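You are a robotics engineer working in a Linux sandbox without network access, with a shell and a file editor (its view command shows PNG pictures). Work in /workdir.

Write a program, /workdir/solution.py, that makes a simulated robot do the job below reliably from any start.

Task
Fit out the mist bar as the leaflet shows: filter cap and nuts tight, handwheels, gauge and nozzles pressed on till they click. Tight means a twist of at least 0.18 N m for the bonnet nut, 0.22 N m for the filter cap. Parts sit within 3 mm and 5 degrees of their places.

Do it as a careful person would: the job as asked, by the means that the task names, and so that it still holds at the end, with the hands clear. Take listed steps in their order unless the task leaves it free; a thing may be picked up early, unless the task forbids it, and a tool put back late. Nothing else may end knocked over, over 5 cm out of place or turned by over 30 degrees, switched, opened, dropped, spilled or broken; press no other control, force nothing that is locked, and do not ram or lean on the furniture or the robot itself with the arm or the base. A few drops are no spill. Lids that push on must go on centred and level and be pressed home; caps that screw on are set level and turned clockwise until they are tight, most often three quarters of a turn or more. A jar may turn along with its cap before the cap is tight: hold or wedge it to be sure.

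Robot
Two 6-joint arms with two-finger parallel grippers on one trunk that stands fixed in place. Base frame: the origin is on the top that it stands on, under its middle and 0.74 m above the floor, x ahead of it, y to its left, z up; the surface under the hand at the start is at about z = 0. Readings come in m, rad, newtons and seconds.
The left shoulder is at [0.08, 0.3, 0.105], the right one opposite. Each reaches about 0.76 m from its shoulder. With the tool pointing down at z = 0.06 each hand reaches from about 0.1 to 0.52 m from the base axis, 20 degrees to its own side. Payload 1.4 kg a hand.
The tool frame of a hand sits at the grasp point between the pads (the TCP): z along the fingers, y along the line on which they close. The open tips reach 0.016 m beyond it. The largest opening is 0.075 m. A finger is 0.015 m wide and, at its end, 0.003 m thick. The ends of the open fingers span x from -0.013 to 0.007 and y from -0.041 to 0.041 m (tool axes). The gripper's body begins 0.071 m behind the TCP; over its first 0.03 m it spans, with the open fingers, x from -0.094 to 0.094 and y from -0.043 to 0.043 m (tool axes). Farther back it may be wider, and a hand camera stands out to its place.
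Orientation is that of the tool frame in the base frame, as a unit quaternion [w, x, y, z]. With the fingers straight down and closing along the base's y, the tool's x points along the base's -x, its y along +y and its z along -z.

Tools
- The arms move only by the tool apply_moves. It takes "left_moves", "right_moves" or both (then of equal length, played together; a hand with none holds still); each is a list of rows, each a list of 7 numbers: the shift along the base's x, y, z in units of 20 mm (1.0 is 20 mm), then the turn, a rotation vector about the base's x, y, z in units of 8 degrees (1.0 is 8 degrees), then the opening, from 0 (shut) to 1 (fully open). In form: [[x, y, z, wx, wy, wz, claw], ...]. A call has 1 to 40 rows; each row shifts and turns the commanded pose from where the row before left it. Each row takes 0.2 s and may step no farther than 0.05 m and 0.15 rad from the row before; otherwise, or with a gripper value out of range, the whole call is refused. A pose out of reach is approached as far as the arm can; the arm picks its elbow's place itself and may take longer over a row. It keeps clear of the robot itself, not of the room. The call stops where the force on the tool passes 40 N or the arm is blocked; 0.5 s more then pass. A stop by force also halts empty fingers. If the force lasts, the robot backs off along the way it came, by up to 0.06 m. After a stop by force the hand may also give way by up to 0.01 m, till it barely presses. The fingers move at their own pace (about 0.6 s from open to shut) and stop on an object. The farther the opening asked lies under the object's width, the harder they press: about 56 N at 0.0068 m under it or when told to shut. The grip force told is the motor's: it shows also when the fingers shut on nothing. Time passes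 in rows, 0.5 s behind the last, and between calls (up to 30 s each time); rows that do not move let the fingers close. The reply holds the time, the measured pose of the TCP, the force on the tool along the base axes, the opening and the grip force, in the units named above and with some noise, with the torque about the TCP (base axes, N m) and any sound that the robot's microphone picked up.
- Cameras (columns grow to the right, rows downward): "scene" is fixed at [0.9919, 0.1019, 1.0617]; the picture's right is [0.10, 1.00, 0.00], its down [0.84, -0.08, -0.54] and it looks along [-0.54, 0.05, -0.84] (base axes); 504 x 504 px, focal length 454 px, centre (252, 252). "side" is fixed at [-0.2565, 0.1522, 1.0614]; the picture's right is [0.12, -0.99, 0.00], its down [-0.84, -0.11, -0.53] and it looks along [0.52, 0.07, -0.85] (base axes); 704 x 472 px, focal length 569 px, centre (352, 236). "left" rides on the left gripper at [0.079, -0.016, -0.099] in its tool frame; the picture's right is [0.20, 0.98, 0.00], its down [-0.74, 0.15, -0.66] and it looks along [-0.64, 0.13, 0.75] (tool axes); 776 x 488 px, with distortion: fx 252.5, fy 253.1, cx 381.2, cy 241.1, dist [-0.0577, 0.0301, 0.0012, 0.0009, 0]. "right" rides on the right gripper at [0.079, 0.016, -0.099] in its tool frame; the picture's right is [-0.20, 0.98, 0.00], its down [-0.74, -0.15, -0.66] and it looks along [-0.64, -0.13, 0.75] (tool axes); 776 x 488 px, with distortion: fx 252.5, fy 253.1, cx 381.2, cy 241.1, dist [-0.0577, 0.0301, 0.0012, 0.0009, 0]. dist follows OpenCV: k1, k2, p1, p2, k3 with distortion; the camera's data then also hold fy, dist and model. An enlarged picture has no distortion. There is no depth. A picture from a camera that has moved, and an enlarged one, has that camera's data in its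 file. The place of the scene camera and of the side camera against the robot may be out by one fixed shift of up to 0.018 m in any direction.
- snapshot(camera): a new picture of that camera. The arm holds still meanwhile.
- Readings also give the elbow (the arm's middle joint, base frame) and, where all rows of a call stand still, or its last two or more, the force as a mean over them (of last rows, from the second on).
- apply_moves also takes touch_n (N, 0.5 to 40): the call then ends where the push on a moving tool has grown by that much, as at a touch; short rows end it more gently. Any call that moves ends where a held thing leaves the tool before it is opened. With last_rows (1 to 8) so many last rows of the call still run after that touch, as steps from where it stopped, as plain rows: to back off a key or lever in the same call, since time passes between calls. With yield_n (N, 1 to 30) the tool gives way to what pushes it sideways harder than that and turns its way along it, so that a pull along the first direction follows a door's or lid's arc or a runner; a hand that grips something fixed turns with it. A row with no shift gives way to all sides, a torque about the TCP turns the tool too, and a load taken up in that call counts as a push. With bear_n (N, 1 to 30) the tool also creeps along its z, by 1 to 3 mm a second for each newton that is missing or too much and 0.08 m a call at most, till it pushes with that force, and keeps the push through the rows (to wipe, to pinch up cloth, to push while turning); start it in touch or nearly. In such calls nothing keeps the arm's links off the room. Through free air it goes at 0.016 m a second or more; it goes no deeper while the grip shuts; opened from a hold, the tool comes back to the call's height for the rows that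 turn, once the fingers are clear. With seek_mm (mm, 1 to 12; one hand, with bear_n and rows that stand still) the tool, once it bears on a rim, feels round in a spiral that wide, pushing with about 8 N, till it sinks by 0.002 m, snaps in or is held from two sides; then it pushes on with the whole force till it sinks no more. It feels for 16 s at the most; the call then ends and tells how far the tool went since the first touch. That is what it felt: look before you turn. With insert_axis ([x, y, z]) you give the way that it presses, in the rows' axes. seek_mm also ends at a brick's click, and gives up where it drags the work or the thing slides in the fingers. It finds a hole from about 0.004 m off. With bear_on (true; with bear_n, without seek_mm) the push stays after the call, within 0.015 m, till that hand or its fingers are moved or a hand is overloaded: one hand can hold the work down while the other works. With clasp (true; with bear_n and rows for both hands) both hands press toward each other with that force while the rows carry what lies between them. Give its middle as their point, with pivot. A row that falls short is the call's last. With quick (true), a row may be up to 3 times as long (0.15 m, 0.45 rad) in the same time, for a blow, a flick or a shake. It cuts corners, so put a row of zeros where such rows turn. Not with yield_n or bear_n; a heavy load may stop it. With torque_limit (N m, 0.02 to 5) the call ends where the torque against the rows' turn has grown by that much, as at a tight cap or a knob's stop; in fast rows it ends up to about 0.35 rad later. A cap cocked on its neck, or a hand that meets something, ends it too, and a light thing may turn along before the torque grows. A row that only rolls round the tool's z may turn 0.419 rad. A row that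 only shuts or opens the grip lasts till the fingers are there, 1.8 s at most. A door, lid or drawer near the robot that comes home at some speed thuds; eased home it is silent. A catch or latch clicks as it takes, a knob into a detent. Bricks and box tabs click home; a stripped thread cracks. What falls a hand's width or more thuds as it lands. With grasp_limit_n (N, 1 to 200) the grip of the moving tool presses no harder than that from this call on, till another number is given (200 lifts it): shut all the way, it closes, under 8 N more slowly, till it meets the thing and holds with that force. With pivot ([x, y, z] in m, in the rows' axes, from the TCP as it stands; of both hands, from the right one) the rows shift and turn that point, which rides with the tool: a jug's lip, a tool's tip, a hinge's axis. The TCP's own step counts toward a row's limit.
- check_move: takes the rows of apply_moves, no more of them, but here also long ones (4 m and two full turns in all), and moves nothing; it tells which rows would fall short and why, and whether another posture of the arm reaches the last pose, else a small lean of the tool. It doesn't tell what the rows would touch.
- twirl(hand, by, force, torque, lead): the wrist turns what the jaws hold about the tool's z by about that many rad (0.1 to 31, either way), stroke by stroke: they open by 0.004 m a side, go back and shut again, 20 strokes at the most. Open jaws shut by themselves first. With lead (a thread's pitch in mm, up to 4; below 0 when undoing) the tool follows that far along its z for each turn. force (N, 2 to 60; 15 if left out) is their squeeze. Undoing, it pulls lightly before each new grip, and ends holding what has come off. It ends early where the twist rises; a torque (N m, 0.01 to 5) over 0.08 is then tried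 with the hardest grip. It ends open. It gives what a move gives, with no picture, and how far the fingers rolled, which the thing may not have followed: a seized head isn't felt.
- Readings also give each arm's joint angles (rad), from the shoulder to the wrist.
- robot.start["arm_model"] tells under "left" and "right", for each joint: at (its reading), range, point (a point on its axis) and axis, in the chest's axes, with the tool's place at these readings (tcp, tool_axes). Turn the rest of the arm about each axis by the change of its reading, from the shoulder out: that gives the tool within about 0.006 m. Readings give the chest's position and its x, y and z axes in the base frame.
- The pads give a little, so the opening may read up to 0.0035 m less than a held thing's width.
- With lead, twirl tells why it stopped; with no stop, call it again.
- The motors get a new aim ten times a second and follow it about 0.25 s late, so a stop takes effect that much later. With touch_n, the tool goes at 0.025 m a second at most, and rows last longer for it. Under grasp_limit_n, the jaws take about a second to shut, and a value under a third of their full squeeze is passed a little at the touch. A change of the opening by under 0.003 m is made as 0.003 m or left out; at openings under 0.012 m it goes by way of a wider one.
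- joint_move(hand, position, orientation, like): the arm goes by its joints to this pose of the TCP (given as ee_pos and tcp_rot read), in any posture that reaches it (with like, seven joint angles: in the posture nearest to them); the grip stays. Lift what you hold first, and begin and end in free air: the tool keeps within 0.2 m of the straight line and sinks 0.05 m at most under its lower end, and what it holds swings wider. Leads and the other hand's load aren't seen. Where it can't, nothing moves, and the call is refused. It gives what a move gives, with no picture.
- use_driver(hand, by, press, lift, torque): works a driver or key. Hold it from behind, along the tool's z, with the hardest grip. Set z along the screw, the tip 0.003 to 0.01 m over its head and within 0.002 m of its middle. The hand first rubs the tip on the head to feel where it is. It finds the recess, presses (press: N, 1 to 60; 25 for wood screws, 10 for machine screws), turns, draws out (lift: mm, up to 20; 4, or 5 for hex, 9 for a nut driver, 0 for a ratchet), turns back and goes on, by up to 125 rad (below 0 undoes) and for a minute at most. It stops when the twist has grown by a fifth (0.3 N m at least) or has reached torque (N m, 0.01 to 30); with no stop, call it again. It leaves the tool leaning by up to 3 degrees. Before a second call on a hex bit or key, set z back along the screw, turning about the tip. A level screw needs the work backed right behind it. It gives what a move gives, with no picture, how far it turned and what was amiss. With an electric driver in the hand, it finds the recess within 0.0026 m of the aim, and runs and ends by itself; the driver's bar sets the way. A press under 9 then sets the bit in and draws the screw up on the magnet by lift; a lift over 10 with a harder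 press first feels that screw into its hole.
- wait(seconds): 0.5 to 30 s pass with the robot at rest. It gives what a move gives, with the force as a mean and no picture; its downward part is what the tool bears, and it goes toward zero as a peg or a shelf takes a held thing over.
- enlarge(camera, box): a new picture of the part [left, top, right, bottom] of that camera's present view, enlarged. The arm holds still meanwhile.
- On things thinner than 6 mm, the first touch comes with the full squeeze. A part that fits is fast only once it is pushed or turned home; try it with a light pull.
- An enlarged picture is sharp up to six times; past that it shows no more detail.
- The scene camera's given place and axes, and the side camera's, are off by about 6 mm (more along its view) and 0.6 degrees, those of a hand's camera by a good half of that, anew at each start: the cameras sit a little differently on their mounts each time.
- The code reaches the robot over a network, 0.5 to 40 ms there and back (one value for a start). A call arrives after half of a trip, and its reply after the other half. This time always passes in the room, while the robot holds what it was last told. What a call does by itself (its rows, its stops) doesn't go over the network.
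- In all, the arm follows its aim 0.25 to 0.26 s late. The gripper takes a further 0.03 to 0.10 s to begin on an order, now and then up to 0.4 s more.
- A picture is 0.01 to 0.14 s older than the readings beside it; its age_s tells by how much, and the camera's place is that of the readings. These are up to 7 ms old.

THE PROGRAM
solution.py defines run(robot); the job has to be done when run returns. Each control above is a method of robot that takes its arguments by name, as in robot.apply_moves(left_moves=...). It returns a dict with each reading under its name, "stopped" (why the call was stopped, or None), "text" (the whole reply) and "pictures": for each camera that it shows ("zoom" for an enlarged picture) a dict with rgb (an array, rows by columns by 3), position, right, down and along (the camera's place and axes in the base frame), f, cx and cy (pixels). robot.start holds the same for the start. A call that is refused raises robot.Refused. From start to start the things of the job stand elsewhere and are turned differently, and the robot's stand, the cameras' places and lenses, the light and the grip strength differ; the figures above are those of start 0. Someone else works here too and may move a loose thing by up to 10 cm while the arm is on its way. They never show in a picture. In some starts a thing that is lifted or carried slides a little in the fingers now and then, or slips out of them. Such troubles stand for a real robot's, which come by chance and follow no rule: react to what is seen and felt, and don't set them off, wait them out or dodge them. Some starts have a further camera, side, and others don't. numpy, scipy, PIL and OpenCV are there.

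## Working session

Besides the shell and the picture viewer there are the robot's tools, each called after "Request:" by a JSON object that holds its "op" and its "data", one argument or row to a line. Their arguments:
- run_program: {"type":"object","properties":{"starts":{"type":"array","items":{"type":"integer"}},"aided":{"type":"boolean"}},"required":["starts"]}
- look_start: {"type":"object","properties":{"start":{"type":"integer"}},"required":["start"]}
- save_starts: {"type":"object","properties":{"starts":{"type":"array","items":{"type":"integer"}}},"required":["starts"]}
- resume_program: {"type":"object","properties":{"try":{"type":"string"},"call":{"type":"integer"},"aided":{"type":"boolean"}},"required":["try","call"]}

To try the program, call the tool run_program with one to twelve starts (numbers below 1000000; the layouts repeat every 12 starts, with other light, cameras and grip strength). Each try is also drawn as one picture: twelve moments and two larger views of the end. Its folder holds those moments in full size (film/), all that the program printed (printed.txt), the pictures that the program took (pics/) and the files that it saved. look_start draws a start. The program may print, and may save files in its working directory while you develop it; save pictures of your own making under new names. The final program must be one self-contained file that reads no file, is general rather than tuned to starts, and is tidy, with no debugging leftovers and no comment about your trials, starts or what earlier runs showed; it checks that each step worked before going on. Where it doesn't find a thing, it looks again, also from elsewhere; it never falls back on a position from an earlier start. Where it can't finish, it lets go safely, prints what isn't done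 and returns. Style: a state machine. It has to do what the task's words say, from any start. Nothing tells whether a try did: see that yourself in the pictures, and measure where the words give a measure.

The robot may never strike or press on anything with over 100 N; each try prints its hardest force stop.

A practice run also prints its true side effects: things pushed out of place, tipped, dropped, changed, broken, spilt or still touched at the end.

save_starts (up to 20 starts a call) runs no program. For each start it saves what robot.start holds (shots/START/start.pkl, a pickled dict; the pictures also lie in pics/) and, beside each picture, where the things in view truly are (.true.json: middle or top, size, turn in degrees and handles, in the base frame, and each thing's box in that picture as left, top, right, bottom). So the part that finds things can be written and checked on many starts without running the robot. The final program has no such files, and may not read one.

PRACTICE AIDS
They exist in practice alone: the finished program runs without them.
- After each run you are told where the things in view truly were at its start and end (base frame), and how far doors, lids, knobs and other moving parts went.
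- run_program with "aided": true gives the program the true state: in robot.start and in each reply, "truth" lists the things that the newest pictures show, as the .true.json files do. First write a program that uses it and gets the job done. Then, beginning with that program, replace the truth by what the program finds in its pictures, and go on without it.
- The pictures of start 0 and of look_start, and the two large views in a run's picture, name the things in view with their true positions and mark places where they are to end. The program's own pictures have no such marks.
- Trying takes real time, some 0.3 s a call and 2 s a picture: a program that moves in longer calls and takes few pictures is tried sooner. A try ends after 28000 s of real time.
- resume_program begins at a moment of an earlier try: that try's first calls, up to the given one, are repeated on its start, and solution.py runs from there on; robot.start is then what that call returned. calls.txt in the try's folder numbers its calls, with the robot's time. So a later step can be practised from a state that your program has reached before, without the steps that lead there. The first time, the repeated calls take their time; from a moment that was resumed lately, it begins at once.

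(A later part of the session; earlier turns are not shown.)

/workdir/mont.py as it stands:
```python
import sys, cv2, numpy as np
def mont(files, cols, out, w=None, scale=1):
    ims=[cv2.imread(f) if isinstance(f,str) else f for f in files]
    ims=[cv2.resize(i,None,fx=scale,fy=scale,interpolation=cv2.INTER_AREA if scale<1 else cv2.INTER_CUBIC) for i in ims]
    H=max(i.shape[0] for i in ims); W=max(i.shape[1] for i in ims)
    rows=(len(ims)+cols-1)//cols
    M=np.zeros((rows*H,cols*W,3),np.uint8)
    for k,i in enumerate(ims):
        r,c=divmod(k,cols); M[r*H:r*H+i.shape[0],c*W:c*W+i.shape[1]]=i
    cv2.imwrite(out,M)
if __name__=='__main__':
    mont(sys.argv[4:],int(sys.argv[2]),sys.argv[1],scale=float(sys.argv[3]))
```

Request:
{"op": "run_program", "data": {
  "starts": [0],
  "aided": true
}}

```text
start 0: the program ran to its end; ended at 1 s after 14 calls; force stops 0; side effects: none; picture: runs/003_start0/film.png
truly, at the start (base frame, m): valve cartridge middle [0.51, 0.036, 0.029], turned -9.0 degrees; valve cartridge middle [0.272, 0.087, 0.029], turned 44.0 degrees; valve cartridge middle [0.351, -0.147, 0.029], turned -65.0 degrees; valve cartridge middle [0.368, -0.069, 0.029], turned 32.0 degrees; filter screen middle [0.367, 0.513, 0.031], turned -134.0 degrees; sealing ring middle [0.75, 0.312, 0.031], turned -146.0 degrees; bonnet nut middle [0.292, 0.164, 0.008], turned -31.0 degrees; red handwheel middle [0.285, 0.283, 0.008], turned 165.0 degrees; blue mist nozzle middle [0.189, 0.042, 0.009], turned 128.0 degrees; bonnet nut middle [0.221, 0.127, 0.008], turned 142.0 degrees; red handwheel middle [0.522, 0.398, 0.008], turned 20.0 degrees; orange mist nozzle middle [0.415, -0.02, 0.009], turned -139.0 degrees; bonnet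 nut middle [0.155, -0.032, 0.008], turned -79.0 degrees; red handwheel middle [0.428, 0.277, 0.008], turned 141.0 degrees; orange mist nozzle middle [0.22, -0.012, 0.009], turned -20.0 degrees; bonnet nut middle [0.136, 0.209, 0.008], turned 161.0 degrees
truly, at the end (base frame, m): valve cartridge middle [0.51, 0.036, 0.029], turned -9.0 degrees; valve cartridge middle [0.272, 0.087, 0.029], turned 44.0 degrees; valve cartridge middle [0.351, -0.147, 0.029], turned -65.0 degrees; valve cartridge middle [0.368, -0.069, 0.029], turned 32.0 degrees; filter screen middle [0.367, 0.513, 0.031], turned -134.0 degrees; sealing ring middle [0.75, 0.312, 0.031], turned -146.0 degrees; bonnet nut middle [0.292, 0.164, 0.008], turned -31.0 degrees; red handwheel middle [0.285, 0.283, 0.008], turned 165.0 degrees; blue mist nozzle middle [0.189, 0.042, 0.009], turned 128.0 degrees; bonnet nut middle [0.221, 0.127, 0.008], turned 142.0 degrees; red handwheel middle [0.522, 0.398, 0.008], turned 20.0 degrees; orange mist nozzle middle [0.415, -0.02, 0.009], turned -139.0 degrees; bonnet nut middle [0.155, -0.032, 0.008], turned -79.0 degrees; red handwheel middle [0.428, 0.277, 0.008], turned 141.0 degrees; orange mist nozzle middle [0.22, -0.012, 0.009], turned -20.0 degrees; bonnet nut middle [0.136, 0.209, 0.008], turned 161.0 degrees
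'right_finger_gap', 'right_grasp_force', 'right_joint angles', 'right_elbow', "left joints allow a turn about the tool's z of", 'chest position', 'chest axes', 'truth', 'pictures'])
[{'name': 'valve cartridge', 'centre': [0.51, 0.036, 0.029], 'size': [0.023, 0.023, 0.058], 'yaw': -9.0, 'tilt': 0, 'foot_top_z': [0.0, 0.058]}, {'name': 'valve cartridge', 'centre': [0.272, 0.087, 0.029], 'size': [0.023, 0.023, 0.058], 'yaw': 44.0, 'tilt': 0, 'foot_top_z': [0.0, 0.058]}, {'name': 'valve cartridge', 'centre': [0.351, -0.147, 0.029], 'size': [0.023, 0.023, 0.058], 'yaw': -65.0, 'tilt': 0, 'foot_top_z': [0.0, 0.058]}, {'name': 'valve cartridge', 'centre': [0.368, -0.069, 0.029], 'size': [0.023, 0.023, 0.058], 'yaw': 32.0, 'tilt': 0, 'foot_top_z': [0.0, 0.058]}, {'name': 'filter screen', 'centre': [0.367, 0.513, 0.031], 'size': [0.031, 0.031, 0.062], 'yaw': -134.0, 'tilt': 0, 'foot_top_z': [0.0, 0.062]}, {'name': 'sealing ring', 'centre': [0.75, 0.312, 0.031], 'size': [0.055, 0.055, 0.006], 'yaw': -146.0, 'tilt': 0, 'foot_top_z': [0.028, 0.034]}, {'name': 'bonnet nut', 'centre': [0.292, 0.164, 0.008], 'size': [0.036, 0.036, 0.016], 'yaw': -31.0, 'tilt': 0, 'foot_top_z': [0.0, 0.016]}, {'name': 'red handwheel', 'centre': [0.285, 0.283, 0.008], 'size': [0.038, 0.038, 0.015], 'yaw': 165.0, 'tilt': 0, 'foot_top_z': [0.0, 0.015]}, {'name': 'blue mist nozzle', 'centre': [0.189, 0.042, 0.009], 'size': [0.02, 0.02, 0.08], 'yaw': 128.0, 'tilt': 88, 'foot_top_z': [-0.005, 0.022]}, {'name': 'bonnet nut', 'centre': [0.221, 0.127, 0.008], 'size': [0.036, 0.036, 0.016], 'yaw': 142.0, 'tilt': 0, 'foot_top_z': [0.0, 0.016]}, {'name': 'red handwheel', 'centre': [0.522, 0.398, 0.008], 'size': [0.038, 0.038, 0.015], 'yaw': 20.0, 'tilt': 0, 'foot_top_z': [0.0, 0.015]}, {'name': 'orange mist nozzle',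 'centre': [0.415, -0.02, 0.009], 'size': [0.02, 0.02, 0.08], 'yaw': -139.0, 'tilt': 87, 'foot_top_z': [-0.003, 0.021]}, {'name': 'bonnet nut', 'centre': [0.155, -0.032, 0.008], 'size': [0.036, 0.036, 0.016], 'yaw': -79.0, 'tilt': 0, 'foot_top_z': [0.0, 0.016]}, {'name': 'red handwheel', 'centre': [0.428, 0.277, 0.008], 'size': [0.038, 0.038, 0.015], 'yaw': 141.0, 'tilt': 0, 'foot_top_z': [0.0, 0.015]}, {'name': 'orange mist nozzle', 'centre': [0.22, -0.012, 0.009], 'size': [0.02, 0.02, 0.08], 'yaw': -20.0, 'tilt': 87, 'foot_top_z': [-0.003, 0.021]}, {'name': 'bonnet nut', 'centre': [0.136, 0.209, 0.008], 'size': [0.036, 0.036, 0.016], 'yaw': 161.0, 'tilt': 0, 'foot_top_z': [0.0, 0.016]}]
```

```bash
cd /workdir; ls runs/003_start0 runs/003_start0/pics; cut -c1-400 runs/003_start0/printed.txt | head -60; cat runs/003_start0/calls.txt | cut -c1-200
```

```text
runs/003_start0:
calls.txt
film
film.png
pics
printed.txt
solution.py

runs/003_start0/pics:
000_left.json
000_left.png
000_right.json
000_right.png
000_scene.json
000_scene.png
000_side.json
000_side.png
001_zoom.json
001_zoom.png
002_zoom.json
002_zoom.png
003_zoom.json
003_zoom.png
004_zoom.json
004_zoom.png
005_zoom.json
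005_zoom.png
006_zoom.json
006_zoom.png
007_zoom.json
007_zoom.png
008_zoom.json
008_zoom.png
009_zoom.json
009_zoom.png
010_zoom.json
010_zoom.png
011_zoom.json
011_zoom.png
012_left.json
012_left.png
013_zoom.json
013_zoom.png
1.89 times; it has an f, cx and cy of its own dict_keys(['stopped', 'text', '1.89 times; it has an f, cx and cy of its own', 'truth', 'pictures'])
taken dict_keys(['stopped', 'text', 'taken', 'truth', 'pictures']) dict_keys(['left'])
{'zoom': {'position': array([0.3182, 0.2789, 0.2189]), 'right': array([-0.2086,  0.9779, -0.0105]), 'down': array([0.7406, 0.165 , 0.6514]), 'along': array([ 0.6388,  0.1281, -0.7586]), 'f': 399.4, 'cx': 439.7, 'cy': 230.0, 'age_s': 0.042}} (487, 776, 3)
time_s: 1.2
left_ee_pos: [0.4005, 0.2935, 0.1543]
left_tcp_rot: [0.014, -0.002, 1.0, -0.005]
left_contact_force: [-6.9, 0.1, -3.7]
left_torque: [0.0, -0.03, -0.05]
left_finger_gap: 0.075
left_grasp_force: 0.1
left_joint angles: [0.012, 0.433, 0.0, 1.175, 1.506, 1.56, 0.014]
left_elbow: [0.191, 0.2981, 0.345]
left hand out of reach, approached as far as the arm can: row 2 (row 2: joint 4 at its end (1 is at the shoulder); short by 0.006 m and 0.0 rad)
right_ee_pos: [0.3063, -0.2942, 0.1265]
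right_tcp_rot: [-0.002, 0.002, 1.0, 0.006]
right_contact_force: [0.2, 0.3, 0.6]
right_torque: [-0.02, -0.03, 0.0]
right_finger_gap: 0.075
right_grasp_force: 0.0
right_joint angles: [0.012, 0.072, 0.0, 1.745, 1.326, 1.559, 0.016]
right_elbow: [0.0991, -0.2989, 0.3678]
left joints allow a turn about the tool's z of: [2.094, -2.094]
chest position: [-0.0001, 0.0002, 0.105]
chest axes: [[1.0, 0.0, 0.0], [0.0, 1.0, 0.0], [0.0, 0.0, 1.0]] dict_keys([]) dict_keys(['stopped', 'text', 'time_s', 'left_ee_pos', 'left_tcp_rot', 'left_contact_force', 'left_torque', 'left_finger_gap', 'left_grasp_force', 'left_joint angles', 'left_elbow', 'left hand out of reach, approached as far as the arm can', 'right_ee_pos', 'right_tcp_rot', 'right_contact_force', 'right_torque', 'right_f
[{'name': 'valve cartridge', 'centre': [0.51, 0.036, 0.029], 'size': [0.023, 0.023, 0.058], 'yaw': -9.0, 'tilt': 0, 'foot_top_z': [0.0, 0.058]}, {'name': 'valve cartridge', 'centre': [0.272, 0.087, 0.029], 'size': [0.023, 0.023, 0.058], 'yaw': 44.0, 'tilt': 0, 'foot_top_z': [0.0, 0.058]}, {'name': 'valve cartridge', 'centre': [0.351, -0.147, 0.029], 'size': [0.023, 0.023, 0.058], 'yaw': -65.0, 'ti
1 0.1 s enlarge
2 0.1 s enlarge
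3 0.1 s enlarge
4 0.1 s enlarge
5 0.1 s enlarge
6 0.1 s enlarge
7 0.1 s enlarge
8 0.1 s enlarge
9 0.2 s enlarge
10 0.2 s enlarge
11 0.2 s enlarge
12 0.2 s snapshot
13 0.2 s enlarge
14 1.2 s apply_moves
```

```bash
cd /workdir; python3 mont.py v/m.png 2 1 runs/003_start0/pics/00{2,3,4,5,6,7}_zoom.png;python3 mont.py v/m2.png 2 1 runs/003_start0/pics/0{08,09,10,11}_zoom.png
```

```text
(no output)
```

View /workdir/v/m.png

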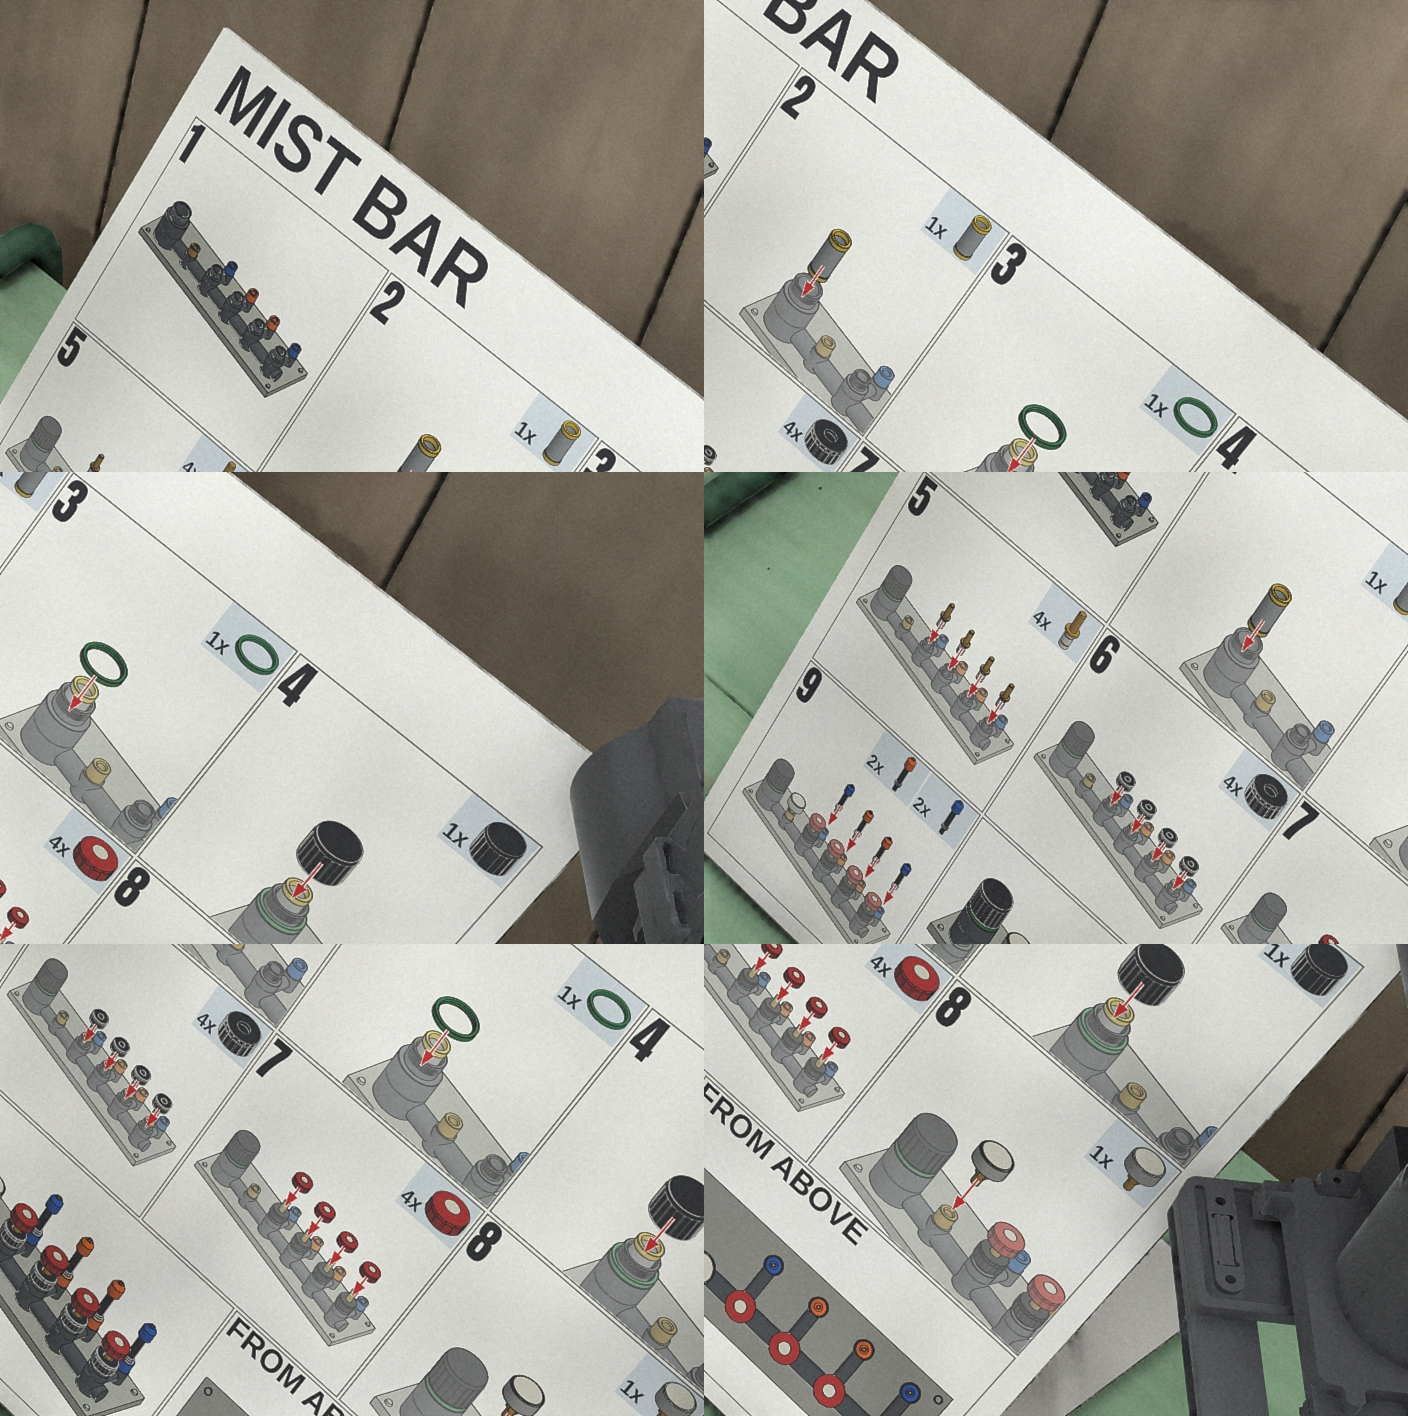

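View /workdir/v/m2.png

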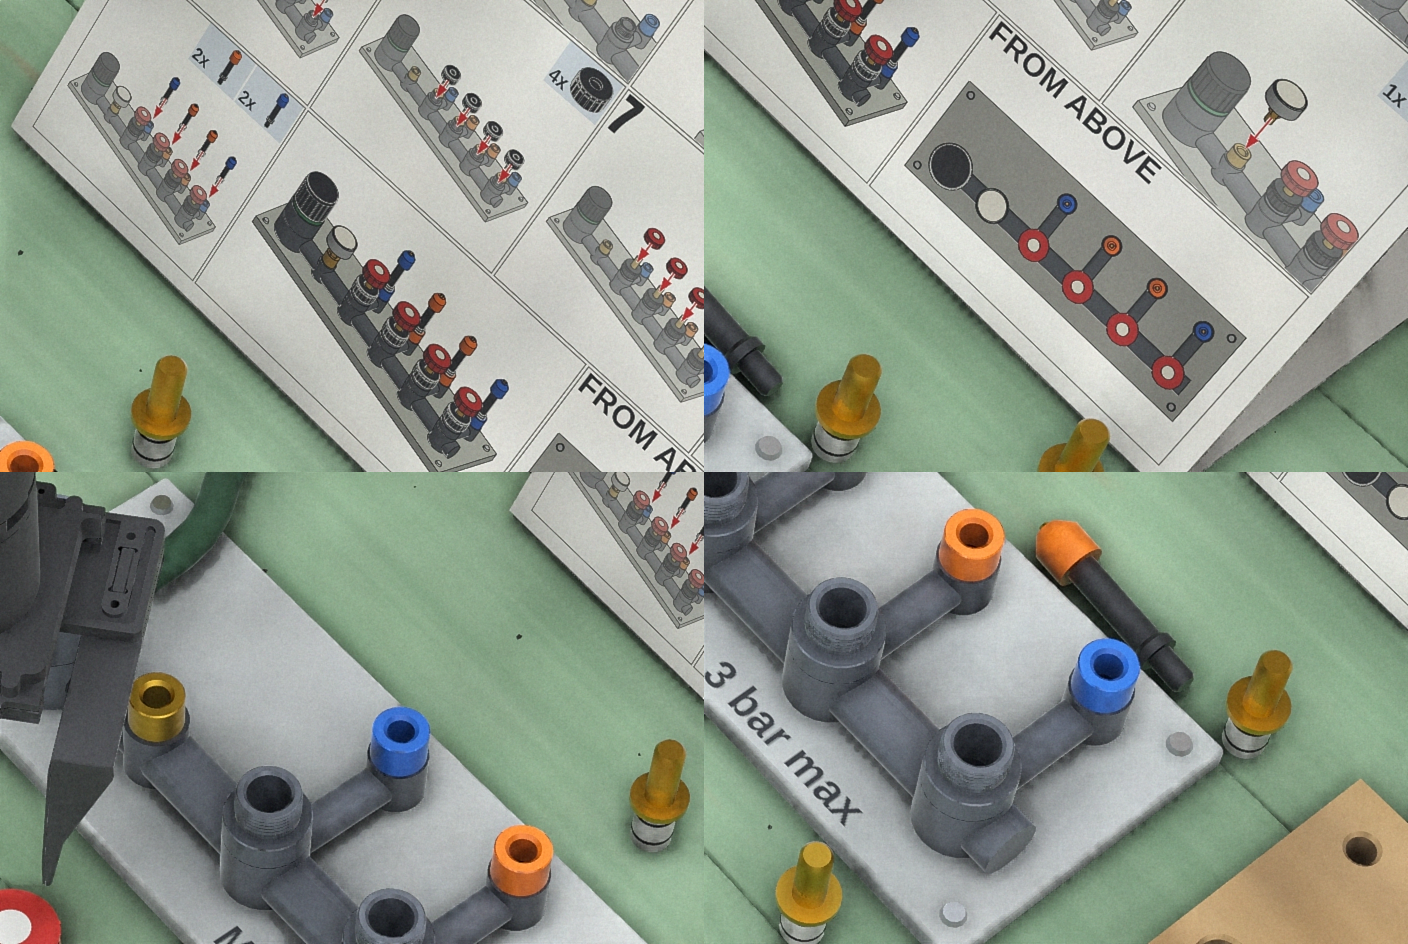

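```bash
cd /workdir
python3 - <<'E'
import json,glob,numpy as np
for s in range(12):
    seen={}
    for f in glob.glob(f'/workdir/shots/{s}/pics/*.true.json'):
        d=json.load(open(f))
        for t in d['things']:
            seen[(t['name'],tuple(t['centre']))]=t
    out=[]
    for k,t in sorted(seen.items()):
        c=np.array(t['centre']); dl=np.hypot(c[0]-.06,c[1]-.3); dr=np.hypot(c[0]-.06,c[1]+.3)
        out.append('%s(%.2f,%.2f|%s%.2f%s)'%(k[0].split()[-1][:4],c[0],c[1],'L' if dl<dr else 'R',min(dl,dr), '' if t['tilt'] in (0,87,88) else ' tilt%d'%t['tilt']))
    print(s,' '.join(out))
E
python3 - <<'E'
import pickle
for s in (0,1,4):
    d=pickle.load(open(f'/workdir/shots/{s}/start.pkl','rb'))
    for h in ('left','right'):
        m=d['arm_model'][h]; print(s,h,m['at'],m['range'],m['point'],m['axis'],m['tcp'],m['tool_axes'], d[h+'_ee_pos'], d[h+'_joint angles'])
E
```

```text
0 nozz(0.19,0.04|L0.29) nut(0.14,0.21|L0.12) nut(0.15,-0.03|R0.28) nut(0.22,0.13|L0.24) nut(0.29,0.16|L0.27) scre(0.37,0.51|L0.37) nozz(0.22,-0.01|R0.33) nozz(0.41,-0.02|R0.45) hand(0.28,0.28|L0.23) hand(0.43,0.28|L0.37) hand(0.52,0.40|L0.47) ring(0.75,0.31|L0.69) cart(0.27,0.09|L0.30) cart(0.35,-0.15|R0.33) cart(0.37,-0.07|R0.39) cart(0.51,0.04|L0.52)
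1 nozz(0.43,0.27|L0.37) nut(0.11,0.50|L0.21) nut(0.15,0.34|L0.10) nut(0.19,0.06|L0.27) nut(0.22,0.20|L0.19) scre(0.45,0.35|L0.40) nozz(0.35,-0.17|R0.32) nozz(0.48,-0.01|R0.52) hand(0.14,0.27|L0.09) hand(0.15,0.44|L0.16) hand(0.43,0.19|L0.39) ring(0.36,0.66|L0.47) cart(0.05,0.17|L0.13) cart(0.20,-0.01|R0.33) cart(0.46,0.12|L0.44) cart(0.56,-0.04|R0.57)
2 nozz(0.21,0.20|L0.18) nut(0.13,0.23|L0.10) nut(0.32,-0.25|R0.26) nut(0.34,0.38|L0.29) nut(0.48,0.10|L0.46) scre(0.41,0.32|L0.35) nozz(0.14,0.07|L0.24) nozz(0.24,0.09|L0.27) hand(0.22,0.31|L0.16) hand(0.44,0.51|L0.43) hand(0.53,0.42|L0.48) ring(0.80,0.32|L0.74) cart(0.16,0.28|L0.10) cart(0.28,0.06|L0.33) cart(0.32,0.26|L0.26) cart(0.34,-0.14|R0.32)
3 nozz(0.28,-0.41|R0.25 tilt96) nut(0.12,-0.17|R0.14) nut(0.27,-0.63|R0.40) nut(0.35,-0.05|R0.38) nut(0.57,-0.68|R0.63) scre(0.57,-0.01|R0.59) nozz(0.13,-0.58|R0.29) nozz(0.47,-0.40|R0.42) hand(0.11,-0.46|R0.16) hand(0.15,-0.04|R0.28) hand(0.24,-0.27|R0.18) ring(0.43,-0.03|R0.46) cart(0.25,-0.56|R0.32) cart(0.31,-0.56|R0.36) cart(0.34,-0.65|R0.45) cart(0.49,-0.53|R0.49)
4 nozz(0.51,-0.55|R0.51) nut(0.13,-0.42|R0.14) nut(0.14,-0.14|R0.18) nut(0.27,-0.53|R0.31) nut(0.49,-0.30|R0.43) scre(0.41,0.18|L0.37) nozz(0.55,-0.71|R0.63) nozz(0.55,-0.54|R0.54) hand(0.14,0.03|L0.28) hand(0.25,-0.15|R0.25) hand(0.39,0.06|L0.41) ring(0.49,0.09|L0.48) cart(0.20,-0.34|R0.15) cart(0.30,-0.40|R0.26) cart(0.50,-0.40|R0.45) cart(0.54,-0.66|R0.59)
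5 nozz(0.40,-0.56|R0.43) nut(0.31,-0.52|R0.33) nut(0.36,-0.37|R0.31) nut(0.41,-0.31|R0.35) nut(0.42,-0.47|R0.40) scre(0.36,0.26|L0.31) nozz(0.65,-0.52|R0.63) nozz(0.75,-0.28|R0.69) hand(0.20,-0.20|R0.18) hand(0.26,-0.24|R0.21) hand(0.34,-0.28|R0.28) ring(0.17,0.06|L0.27) cart(0.58,-0.44|R0.54) cart(0.62,-0.26|R0.56) cart(0.78,-0.23|R0.73) cart(0.83,-0.26|R0.77)
6 nozz(0.14,-0.43|R0.15) nut(0.20,-0.09|R0.26) nut(0.21,-0.55|R0.29) nut(0.26,-0.28|R0.20) nut(0.26,-0.46|R0.26) scre(0.51,-0.15|R0.48) nozz(0.46,-0.36|R0.41) nozz(0.58,-0.51|R0.56) hand(0.14,-0.08|R0.24) hand(0.18,-0.20|R0.16) hand(0.26,-0.19|R0.23) ring(0.46,0.06|L0.47) cart(0.28,-0.38|R0.24) cart(0.33,-0.64|R0.43) cart(0.48,-0.58|R0.51) cart(0.60,-0.63|R0.63)
7 nozz(0.26,0.09|L0.29) nut(0.16,0.17|L0.17) nut(0.17,0.25|L0.12) nut(0.29,0.31|L0.23) nut(0.37,0.39|L0.32) scre(0.62,0.42|L0.57) nozz(0.33,-0.13|R0.32) nozz(0.39,-0.14|R0.36) hand(0.38,0.29|L0.32) hand(0.42,0.34|L0.36) hand(0.48,0.46|L0.45) ring(0.76,0.35|L0.70) cart(0.07,0.05|L0.25) cart(0.10,-0.13|R0.18) cart(0.15,0.33|L0.10) cart(0.19,-0.21|R0.16)
8 nozz(0.48,-0.47|R0.45) nut(0.17,-0.58|R0.30) nut(0.18,-0.36|R0.13) nut(0.27,-0.34|R0.22) nut(0.57,-0.61|R0.60) scre(0.47,-0.16|R0.43) nozz(0.49,-0.74|R0.62) nozz(0.58,-0.72|R0.67) hand(0.15,0.01|L0.30) hand(0.30,0.09|L0.32) hand(0.49,-0.24|R0.43) ring(0.42,-0.02|R0.46) cart(0.10,-0.54|R0.24) cart(0.22,-0.46|R0.23) cart(0.26,-0.60|R0.36) cart(0.44,-0.81|R0.64)
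9 nozz(0.41,-0.03|R0.44) nut(0.21,0.10|L0.25) nut(0.31,0.28|L0.26) nut(0.42,0.30|L0.36) nut(0.52,0.04|L0.53) scre(0.56,0.09|L0.54) nozz(0.15,0.05|L0.26) nozz(0.23,0.02|L0.33) hand(0.32,0.17|L0.29) hand(0.35,0.34|L0.29) hand(0.48,0.44|L0.44) ring(0.80,0.23|L0.74) cart(0.08,0.16|L0.14) cart(0.36,-0.30|R0.31) cart(0.38,-0.15|R0.36) cart(0.39,0.23|L0.34)
10 nozz(0.57,-0.10|R0.55) nut(0.28,-0.29|R0.23) nut(0.38,-0.19|R0.33) nut(0.44,-0.46|R0.41) nut(0.46,-0.31|R0.40) scre(0.23,-0.07|R0.28) nozz(0.57,-0.48|R0.54) nozz(0.58,-0.32|R0.52) hand(0.15,-0.03|R0.29) hand(0.22,-0.20|R0.19) hand(0.39,-0.35|R0.34) ring(0.29,0.16|L0.27) cart(0.53,-0.43|R0.48) cart(0.65,-0.18|R0.60) cart(0.70,-0.41|R0.65) cart(0.75,-0.18|R0.70)
11 nozz(0.54,-0.33|R0.48) nut(0.29,-0.46|R0.28) nut(0.30,-0.35|R0.24) nut(0.31,-0.54|R0.35) nut(0.46,-0.16|R0.43) scre(0.23,0.17|L0.22) nozz(0.44,-0.40|R0.40) nozz(0.66,-0.26|R0.60) hand(-0.07,-0.07|R0.26) hand(0.18,-0.30|R0.12) hand(0.21,-0.21|R0.17) ring(0.19,0.04|L0.29) cart(0.35,-0.31|R0.29) cart(0.52,-0.42|R0.48) cart(0.68,-0.38|R0.63) cart(0.80,-0.44|R0.76)
0 left [0.00873, 0.43214, 0.0, 1.31982, 1.39173, 1.56015, 0.01431] [[-2.58309, 3.01942], [-1.53589, 2.05949], [0.0, 0.0], [0.03491, 3.05433], [-1.53589, 1.53589], [0.03491, 3.10669], [-2.05949, 2.05949]] [[0.06, 0.3, -0.0409], [0.08, 0.2998, 0.0], [0.08, 0.2998, 0.0], [0.1905, 0.2988, 0.2398], [0.4423, 0.2966, 0.2547], [0.4817, 0.2963, 0.1806], [0.4421, 0.2963, 0.1454]] [[0.0, 0.0, -1.0], [0.0088, 1.0, 0.0], [0.0, 0.0, 0.0], [0.0088, 1.0, 0.0], [0.0088, 1.0, 0.0], [1.0, -0.0088, -0.002], [0.0021, 0.0106, 0.9999]] [0.3978, 0.2946, 0.0145] [[-1.0, -0.0055, 0.0021], [-0.0055, 0.9999, -0.0105], [-0.0021, -0.0106, -0.9999]] [0.3979, 0.2946, 0.1195] [0.009, 0.433, 0.0, 1.319, 1.391, 1.56, 0.014]
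0 right [0.01169, 0.07208, 0.0, 1.7455, 1.32732, 1.5591, 0.01536] [[-2.58309, 3.01942], [-1.53589, 2.05949], [0.0, 0.0], [0.03491, 3.05433], [-1.53589, 1.53589], [0.03491, 3.10669], [-2.05949, 2.05949]] [[0.06, -0.3, -0.0409], [0.08, -0.2997, 0.0], [0.08, -0.2997, 0.0], [0.099, -0.2995, 0.2633], [0.3512, -0.2966, 0.2617], [0.3905, -0.2961, 0.1875], [0.3509, -0.2962, 0.1524]] [[0.0, 0.0, 1.0], [-0.0117, 0.9999, 0.0], [0.0, 0.0, 0.0], [-0.0117, 0.9999, 0.0], [-0.0117, 0.9999, 0.0], [-0.9999, -0.0117, 0.0034], [-0.0036, 0.0117, -0.9999]] [0.3064, -0.2945, 0.0215] [[-1.0, 0.0037, 0.0036], [0.0038, 0.9999, 0.0117], [-0.0036, 0.0117, -0.9999]] [0.3062, -0.2944, 0.1265] [0.012, 0.072, 0.0, 1.745, 1.328, 1.559, 0.016]
1 left [0.01152, 0.43319, 0.0, 1.30987, 1.40394, 1.56085, 0.01449] [[-2.58309, 3.01942], [-1.53589, 2.05949], [0.0, 0.0], [0.03491, 3.05433], [-1.53589, 1.53589], [0.03491, 3.10669], [-2.05949, 2.05949]] [[0.06, 0.3, -0.0409], [0.08, 0.2997, 0.0], [0.08, 0.2997, 0.0], [0.1908, 0.2985, 0.2396], [0.4425, 0.2956, 0.2567], [0.4816, 0.2952, 0.1825], [0.4419, 0.2953, 0.1474]] [[0.0, 0.0, -1.0], [0.0115, 0.9999, 0.0], [0.0, 0.0, 0.0], [0.0115, 0.9999, 0.0], [0.0115, 0.9999, 0.0], [0.9999, -0.0115, -0.0055], [0.0056, 0.0098, 0.9999]] [0.3971, 0.2938, 0.0167] [[-1.0, -0.003, 0.0057], [-0.0031, 0.9999, -0.0098], [-0.0056, -0.0098, -0.9999]] [0.3969, 0.2939, 0.1217] [0.012, 0.433, 0.0, 1.309, 1.403, 1.56, 0.014]
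1 right [0.0096, 0.43581, 0.0, 1.28474, 1.42367, 1.55945, 0.0075] [[-2.58309, 3.01942], [-1.53589, 2.05949], [0.0, 0.0], [0.03491, 3.05433], [-1.53589, 1.53589], [0.03491, 3.10669], [-2.05949, 2.05949]] [[0.06, -0.3, -0.0409], [0.08, -0.2998, 0.0], [0.08, -0.2998, 0.0], [0.1914, -0.2987, 0.2394], [0.4426, -0.2963, 0.2621], [0.4819, -0.296, 0.188], [0.4424, -0.2959, 0.1528]] [[0.0, 0.0, 1.0], [-0.0096, 1.0, 0.0], [0.0, 0.0, 0.0], [-0.0096, 1.0, 0.0], [-0.0096, 1.0, 0.0], [-1.0, -0.0096, 0.0026], [-0.0027, 0.0113, -0.9999]] [0.398, -0.2946, 0.022] [[-1.0, -0.0021, 0.0027], [-0.0021, 0.9999, 0.0113], [-0.0027, 0.0113, -0.9999]] [0.398, -0.2945, 0.127] [0.009, 0.436, 0.0, 1.285, 1.424, 1.56, 0.007]
4 left [0.00855, 0.43057, 0.0, 1.32837, 1.38649, 1.55788, 0.01414] [[-2.58309, 3.01942], [-1.53589, 2.05949], [0.0, 0.0], [0.03491, 3.05433], [-1.53589, 1.53589], [0.03491, 3.10669], [-2.05949, 2.05949]] [[0.06, 0.3, -0.0409], [0.08, 0.2998, 0.0], [0.08, 0.2998, 0.0], [0.1902, 0.2989, 0.2399], [0.4421, 0.2967, 0.2531], [0.4813, 0.2964, 0.1789], [0.4417, 0.2963, 0.1438]] [[0.0, 0.0, -1.0], [0.0085, 1.0, 0.0], [0.0, 0.0, 0.0], [0.0085, 1.0, 0.0], [0.0085, 1.0, 0.0], [1.0, -0.0085, -0.0037], [0.0038, 0.0129, 0.9999]] [0.3972, 0.2944, 0.013] [[-1.0, -0.0057, 0.0039], [-0.0057, 0.9999, -0.0129], [-0.0038, -0.0129, -0.9999]] [0.397, 0.2944, 0.118] [0.009, 0.431, 0.0, 1.328, 1.386, 1.559, 0.014]
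4 right [-1.02765, 0.03421, 0.0, 1.79542, 1.32767, 1.58022, -1.0198] [[-2.58309, 3.01942], [-1.53589, 2.05949], [0.0, 0.0], [0.03491, 3.05433], [-1.53589, 1.53589], [0.03491, 3.10669], [-2.05949, 2.05949]] [[0.06, -0.3, -0.0409], [0.0704, -0.3171, 0.0], [0.0704, -0.3171, 0.0], [0.075, -0.3248, 0.2639], [0.2054, -0.5407, 0.2592], [0.2252, -0.5736, 0.1846], [0.2042, -0.5394, 0.1499]] [[0.0, 0.0, 1.0], [0.8561, 0.5169, 0.0], [0.0, 0.0, 0.0], [0.8561, 0.5169, 0.0], [0.8561, 0.5169, 0.0], [-0.5168, 0.8559, 0.0157], [-0.0163, 0.0085, -0.9998]] [0.1581, -0.538, 0.0196] [[-0.9998, 0.0077, 0.0163], [0.0079, 0.9999, 0.0084], [-0.0163, 0.0085, -0.9998]] [0.158, -0.538, 0.1247] [-1.028, 0.035, 0.0, 1.796, 1.328, 1.58, -1.019]
```

```bash
cd /workdir; python3 mont.py v/m.png 3 0.75 shots/{1,2,3,4,5,6,7,8,9,10,11}/pics/000_side.png
```

```text
(no output)
```

View /workdir/v/m.png

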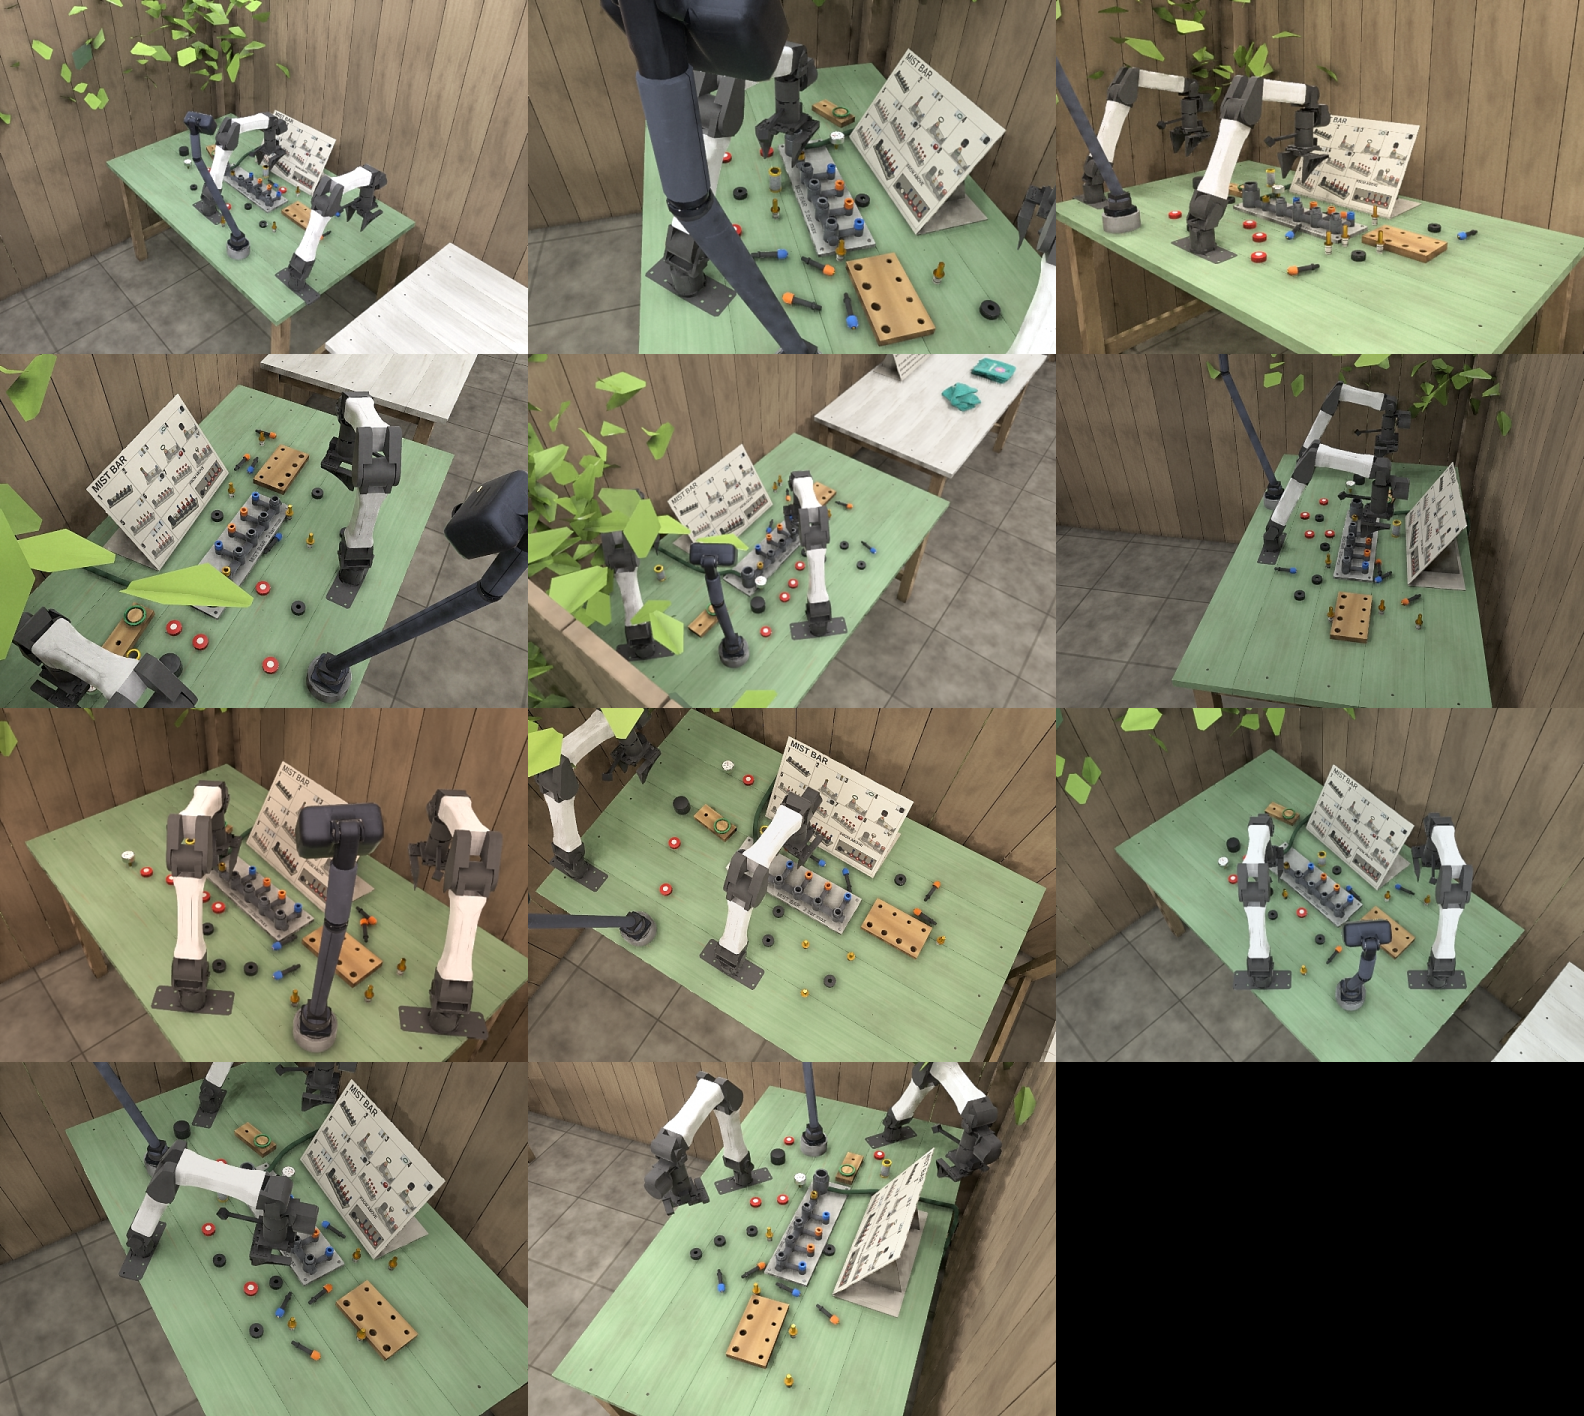

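```bash
mkdir -p /workdir/dev; cd /workdir; cat > dev/kin.py <<'E'
import numpy as np
from scipy.spatial.transform import Rotation as Rot
SIDE={'left':1.0,'right':-1.0}
def Rx(a): c,s=np.cos(a),np.sin(a); return np.array([[1,0,0],[0,c,-s],[0,s,c]])
def Ry(a): c,s=np.cos(a),np.sin(a); return np.array([[c,0,s],[0,1,0],[-s,0,c]])
def Rz(a): c,s=np.cos(a),np.sin(a); return np.array([[c,-s,0],[s,c,0],[0,0,1]])
def T(R=None,p=(0,0,0)):
    M=np.eye(4); M[:3,3]=p
    if R is not None: M[:3,:3]=R
    return M
def inv(M): return T(M[:3,:3].T,-M[:3,:3].T@M[:3,3])
def canon(hand,q):
    s=SIDE[hand]
    return np.array([-s*q[0],q[1],q[3],q[4],-s*(q[5]-np.pi/2),-s*q[6]])
def limits(hand):
    lo=np.array([-2.583,-1.536,0.035,-1.536,-1.536,-2.059]); hi=np.array([3.019,2.059,3.054,1.536,1.536,2.059])
    if hand=='left': lo[0],hi[0]=-3.019,2.583
    return lo,hi
D5=0.0741; TCP=np.array([0.0444,0,0.166])
def frames(hand,a):
    F=[T(Rz(a[0]),(0.06,0.3*SIDE[hand],0.105))]
    F.append(F[-1]@T(Ry(a[1]),(0.02,0,0)))
    F.append(F[-1]@T(Ry(a[2]),(0,0,0.264)))
    F.append(F[-1]@T(Ry(a[3]),(-0.06,0,0.245)))
    F.append(F[-1]@T(Rx(a[4]),(0,0,D5)))
    F.append(F[-1]@T(Rz(a[5])))
    F.append(F[-1]@T(None,TCP))
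    return F
def fk(hand,a): return frames(hand,a)[-1]
def ik(hand,M):
    R=M[:3,:3]; w=M[:3,3]-R@TCP-np.array([0.06,0.3*SIDE[hand],0.105])
    a1=np.arctan2(w[1],w[0]); Q=Rz(-a1)@R
    a5=np.arcsin(np.clip(-Q[1,2],-1,1)); p=np.arctan2(Q[0,2],Q[2,2])%(2*np.pi); a6=np.arctan2(Q[1,0],Q[1,1])
    r=np.hypot(w[0],w[1])-0.02-D5*np.sin(p); z=w[2]-D5*np.cos(p)
    L1,L2=0.264,np.hypot(0.06,0.245); c=(r*r+z*z-L1*L1-L2*L2)/(2*L1*L2)
    if abs(c)>1: return None
    e=np.arccos(c); q2=np.arctan2(r,z)-np.arctan2(L2*np.sin(e),L1+L2*np.cos(e)); q3=e+np.arctan2(0.06,0.245)
    a=np.array([a1,q2,q3,p-q2-q3,a5,a6]); lo,hi=limits(hand)
    return a if np.all(a>=lo) and np.all(a<=hi) else None
def pose(r,hand):
    w,x,y,z=r[hand+'_tcp_rot']
    return T(Rot.from_quat([x,y,z,w]).as_matrix(),r[hand+'_ee_pos'])
def diff(A,B):
    return np.r_[B[:3,3]-A[:3,3],Rot.from_matrix(B[:3,:3]@A[:3,:3].T).as_rotvec()]
def tool(p,yaw,tilt=0,az=None):
    R=Rz(yaw)@Ry(np.pi)
    if az is None: az=yaw
    return T(Rz(az)@Ry(-tilt)@Rz(-az)@R,p)
def campose(pic): return T(np.c_[pic['right'],pic['down'],pic['along']],pic['position'])
E
python3 - <<'E'
import sys; sys.path.insert(0,'/workdir/dev')
from kin import *
import pickle
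np.set_printoptions(precision=4,suppress=True,linewidth=150)
for s in (0,1,4,11):
    d=pickle.load(open(f'/workdir/shots/{s}/start.pkl','rb'))
    for h in ('left','right'):
        m=d['arm_model'][h]; a=canon(h,m['at']); M=fk(h,a)
        M0=T(np.array(m['tool_axes']).T,np.array(m['tcp'])+[0,0,.105])
        print(s,h,diff(M,M0),ik(h,M)-a, (inv(M0)@campose(d['pictures'][h]))[:3].ravel())
# max radius by tilt, roll for heights
for z in (0.01,0.03,0.05,0.08,0.11,0.14):
    row=[]
    for tilt in (0,10,20,30,45,55,65):
        rs=[r for r in np.arange(0.05,0.8,0.005) if ik('left',tool((0.06+r,0.3,z),0,np.radians(tilt))) is not None]
        row.append('%d:%.2f-%.3f'%(tilt,min(rs),max(rs)) if rs else '-')
    print(z,row)
E
```

```text
0 left [ 0.0004 -0.0001 -0.0001  0.0001 -0.0001 -0.0001] [-0. -0.  0.  0.  0. -0.] [ 0.2037 -0.7401 -0.6409  0.08    0.979   0.1543  0.1331 -0.0161  0.0003 -0.6545  0.756  -0.0991]
0 right [ 0.0004  0.     -0.0002  0.0001  0.0001 -0.0001] [ 0. -0.  0. -0.  0.  0.] [-0.2017 -0.7406 -0.641   0.0787  0.9795 -0.1519 -0.1328  0.0164  0.001  -0.6546  0.756  -0.0995]
1 left [ 0.0004 -0.     -0.0002  0.0001  0.0001  0.0001] [ 0. -0.  0. -0. -0.  0.] [ 0.2038 -0.7391 -0.642   0.0793  0.979   0.1554  0.1318 -0.0175  0.0025 -0.6553  0.7553 -0.0988]
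1 right [ 0.0004 -0.0001 -0.0001 -0.     -0.      0.    ] [-0. -0.  0. -0.  0. -0.] [-0.2022 -0.7391 -0.6425  0.0789  0.9794 -0.151  -0.1346  0.0169  0.0026 -0.6564  0.7544 -0.0997]
4 left [ 0.0005  0.0001 -0.0001 -0.     -0.0001  0.0001] [ 0. -0.  0. -0. -0.  0.] [ 0.203  -0.7387 -0.6427  0.0802  0.9792  0.1541  0.1322 -0.0161  0.0013 -0.6561  0.7547 -0.0987]
4 right [ 0.0004 -0.     -0.0002 -0.0001  0.0001 -0.    ] [ 0. -0.  0.  0.  0.  0.] [-0.203  -0.7387 -0.6427  0.0786  0.9792 -0.1521 -0.1342  0.0161  0.0014 -0.6566  0.7543 -0.0997]
11 left [ 0.0004  0.     -0.0002  0.0001  0.     -0.0001] [-0. -0.  0. -0. -0. -0.] [ 0.2034 -0.7376 -0.644   0.0796  0.9792  0.154   0.1327 -0.0156  0.0012 -0.6575  0.7535 -0.0991]
11 right [ 0.0005  0.     -0.0002 -0.0001 -0.0001  0.    ] [ 0. -0.  0. -0. -0.  0.] [-0.2028 -0.7377 -0.644   0.0788  0.9793 -0.1527 -0.1336  0.0159  0.0003 -0.6577  0.7533 -0.0997]
0.01 ['0:0.05-0.465', '10:0.05-0.510', '20:0.05-0.555', '30:0.06-0.595', '45:0.13-0.660', '55:0.22-0.700', '65:0.29-0.730']
0.03 ['0:0.05-0.460', '10:0.05-0.505', '20:0.05-0.545', '30:0.05-0.590', '45:0.12-0.655', '55:0.16-0.695', '65:0.27-0.730']
0.05 ['0:0.05-0.450', '10:0.05-0.495', '20:0.05-0.540', '30:0.05-0.585', '45:0.11-0.650', '55:0.15-0.690', '65:0.20-0.725']
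0.08 ['0:0.05-0.425', '10:0.05-0.480', '20:0.05-0.525', '30:0.05-0.575', '45:0.09-0.640', '55:0.14-0.685', '65:0.18-0.720']
0.11 ['0:0.05-0.400', '10:0.05-0.465', '20:0.05-0.510', '30:0.05-0.560', '45:0.09-0.630', '55:0.11-0.675', '65:0.17-0.710']
0.14 ['0:0.08-0.360', '10:0.07-0.435', '20:0.06-0.495', '30:0.05-0.540', '45:0.09-0.615', '55:0.11-0.660', '65:0.14-0.700']
```

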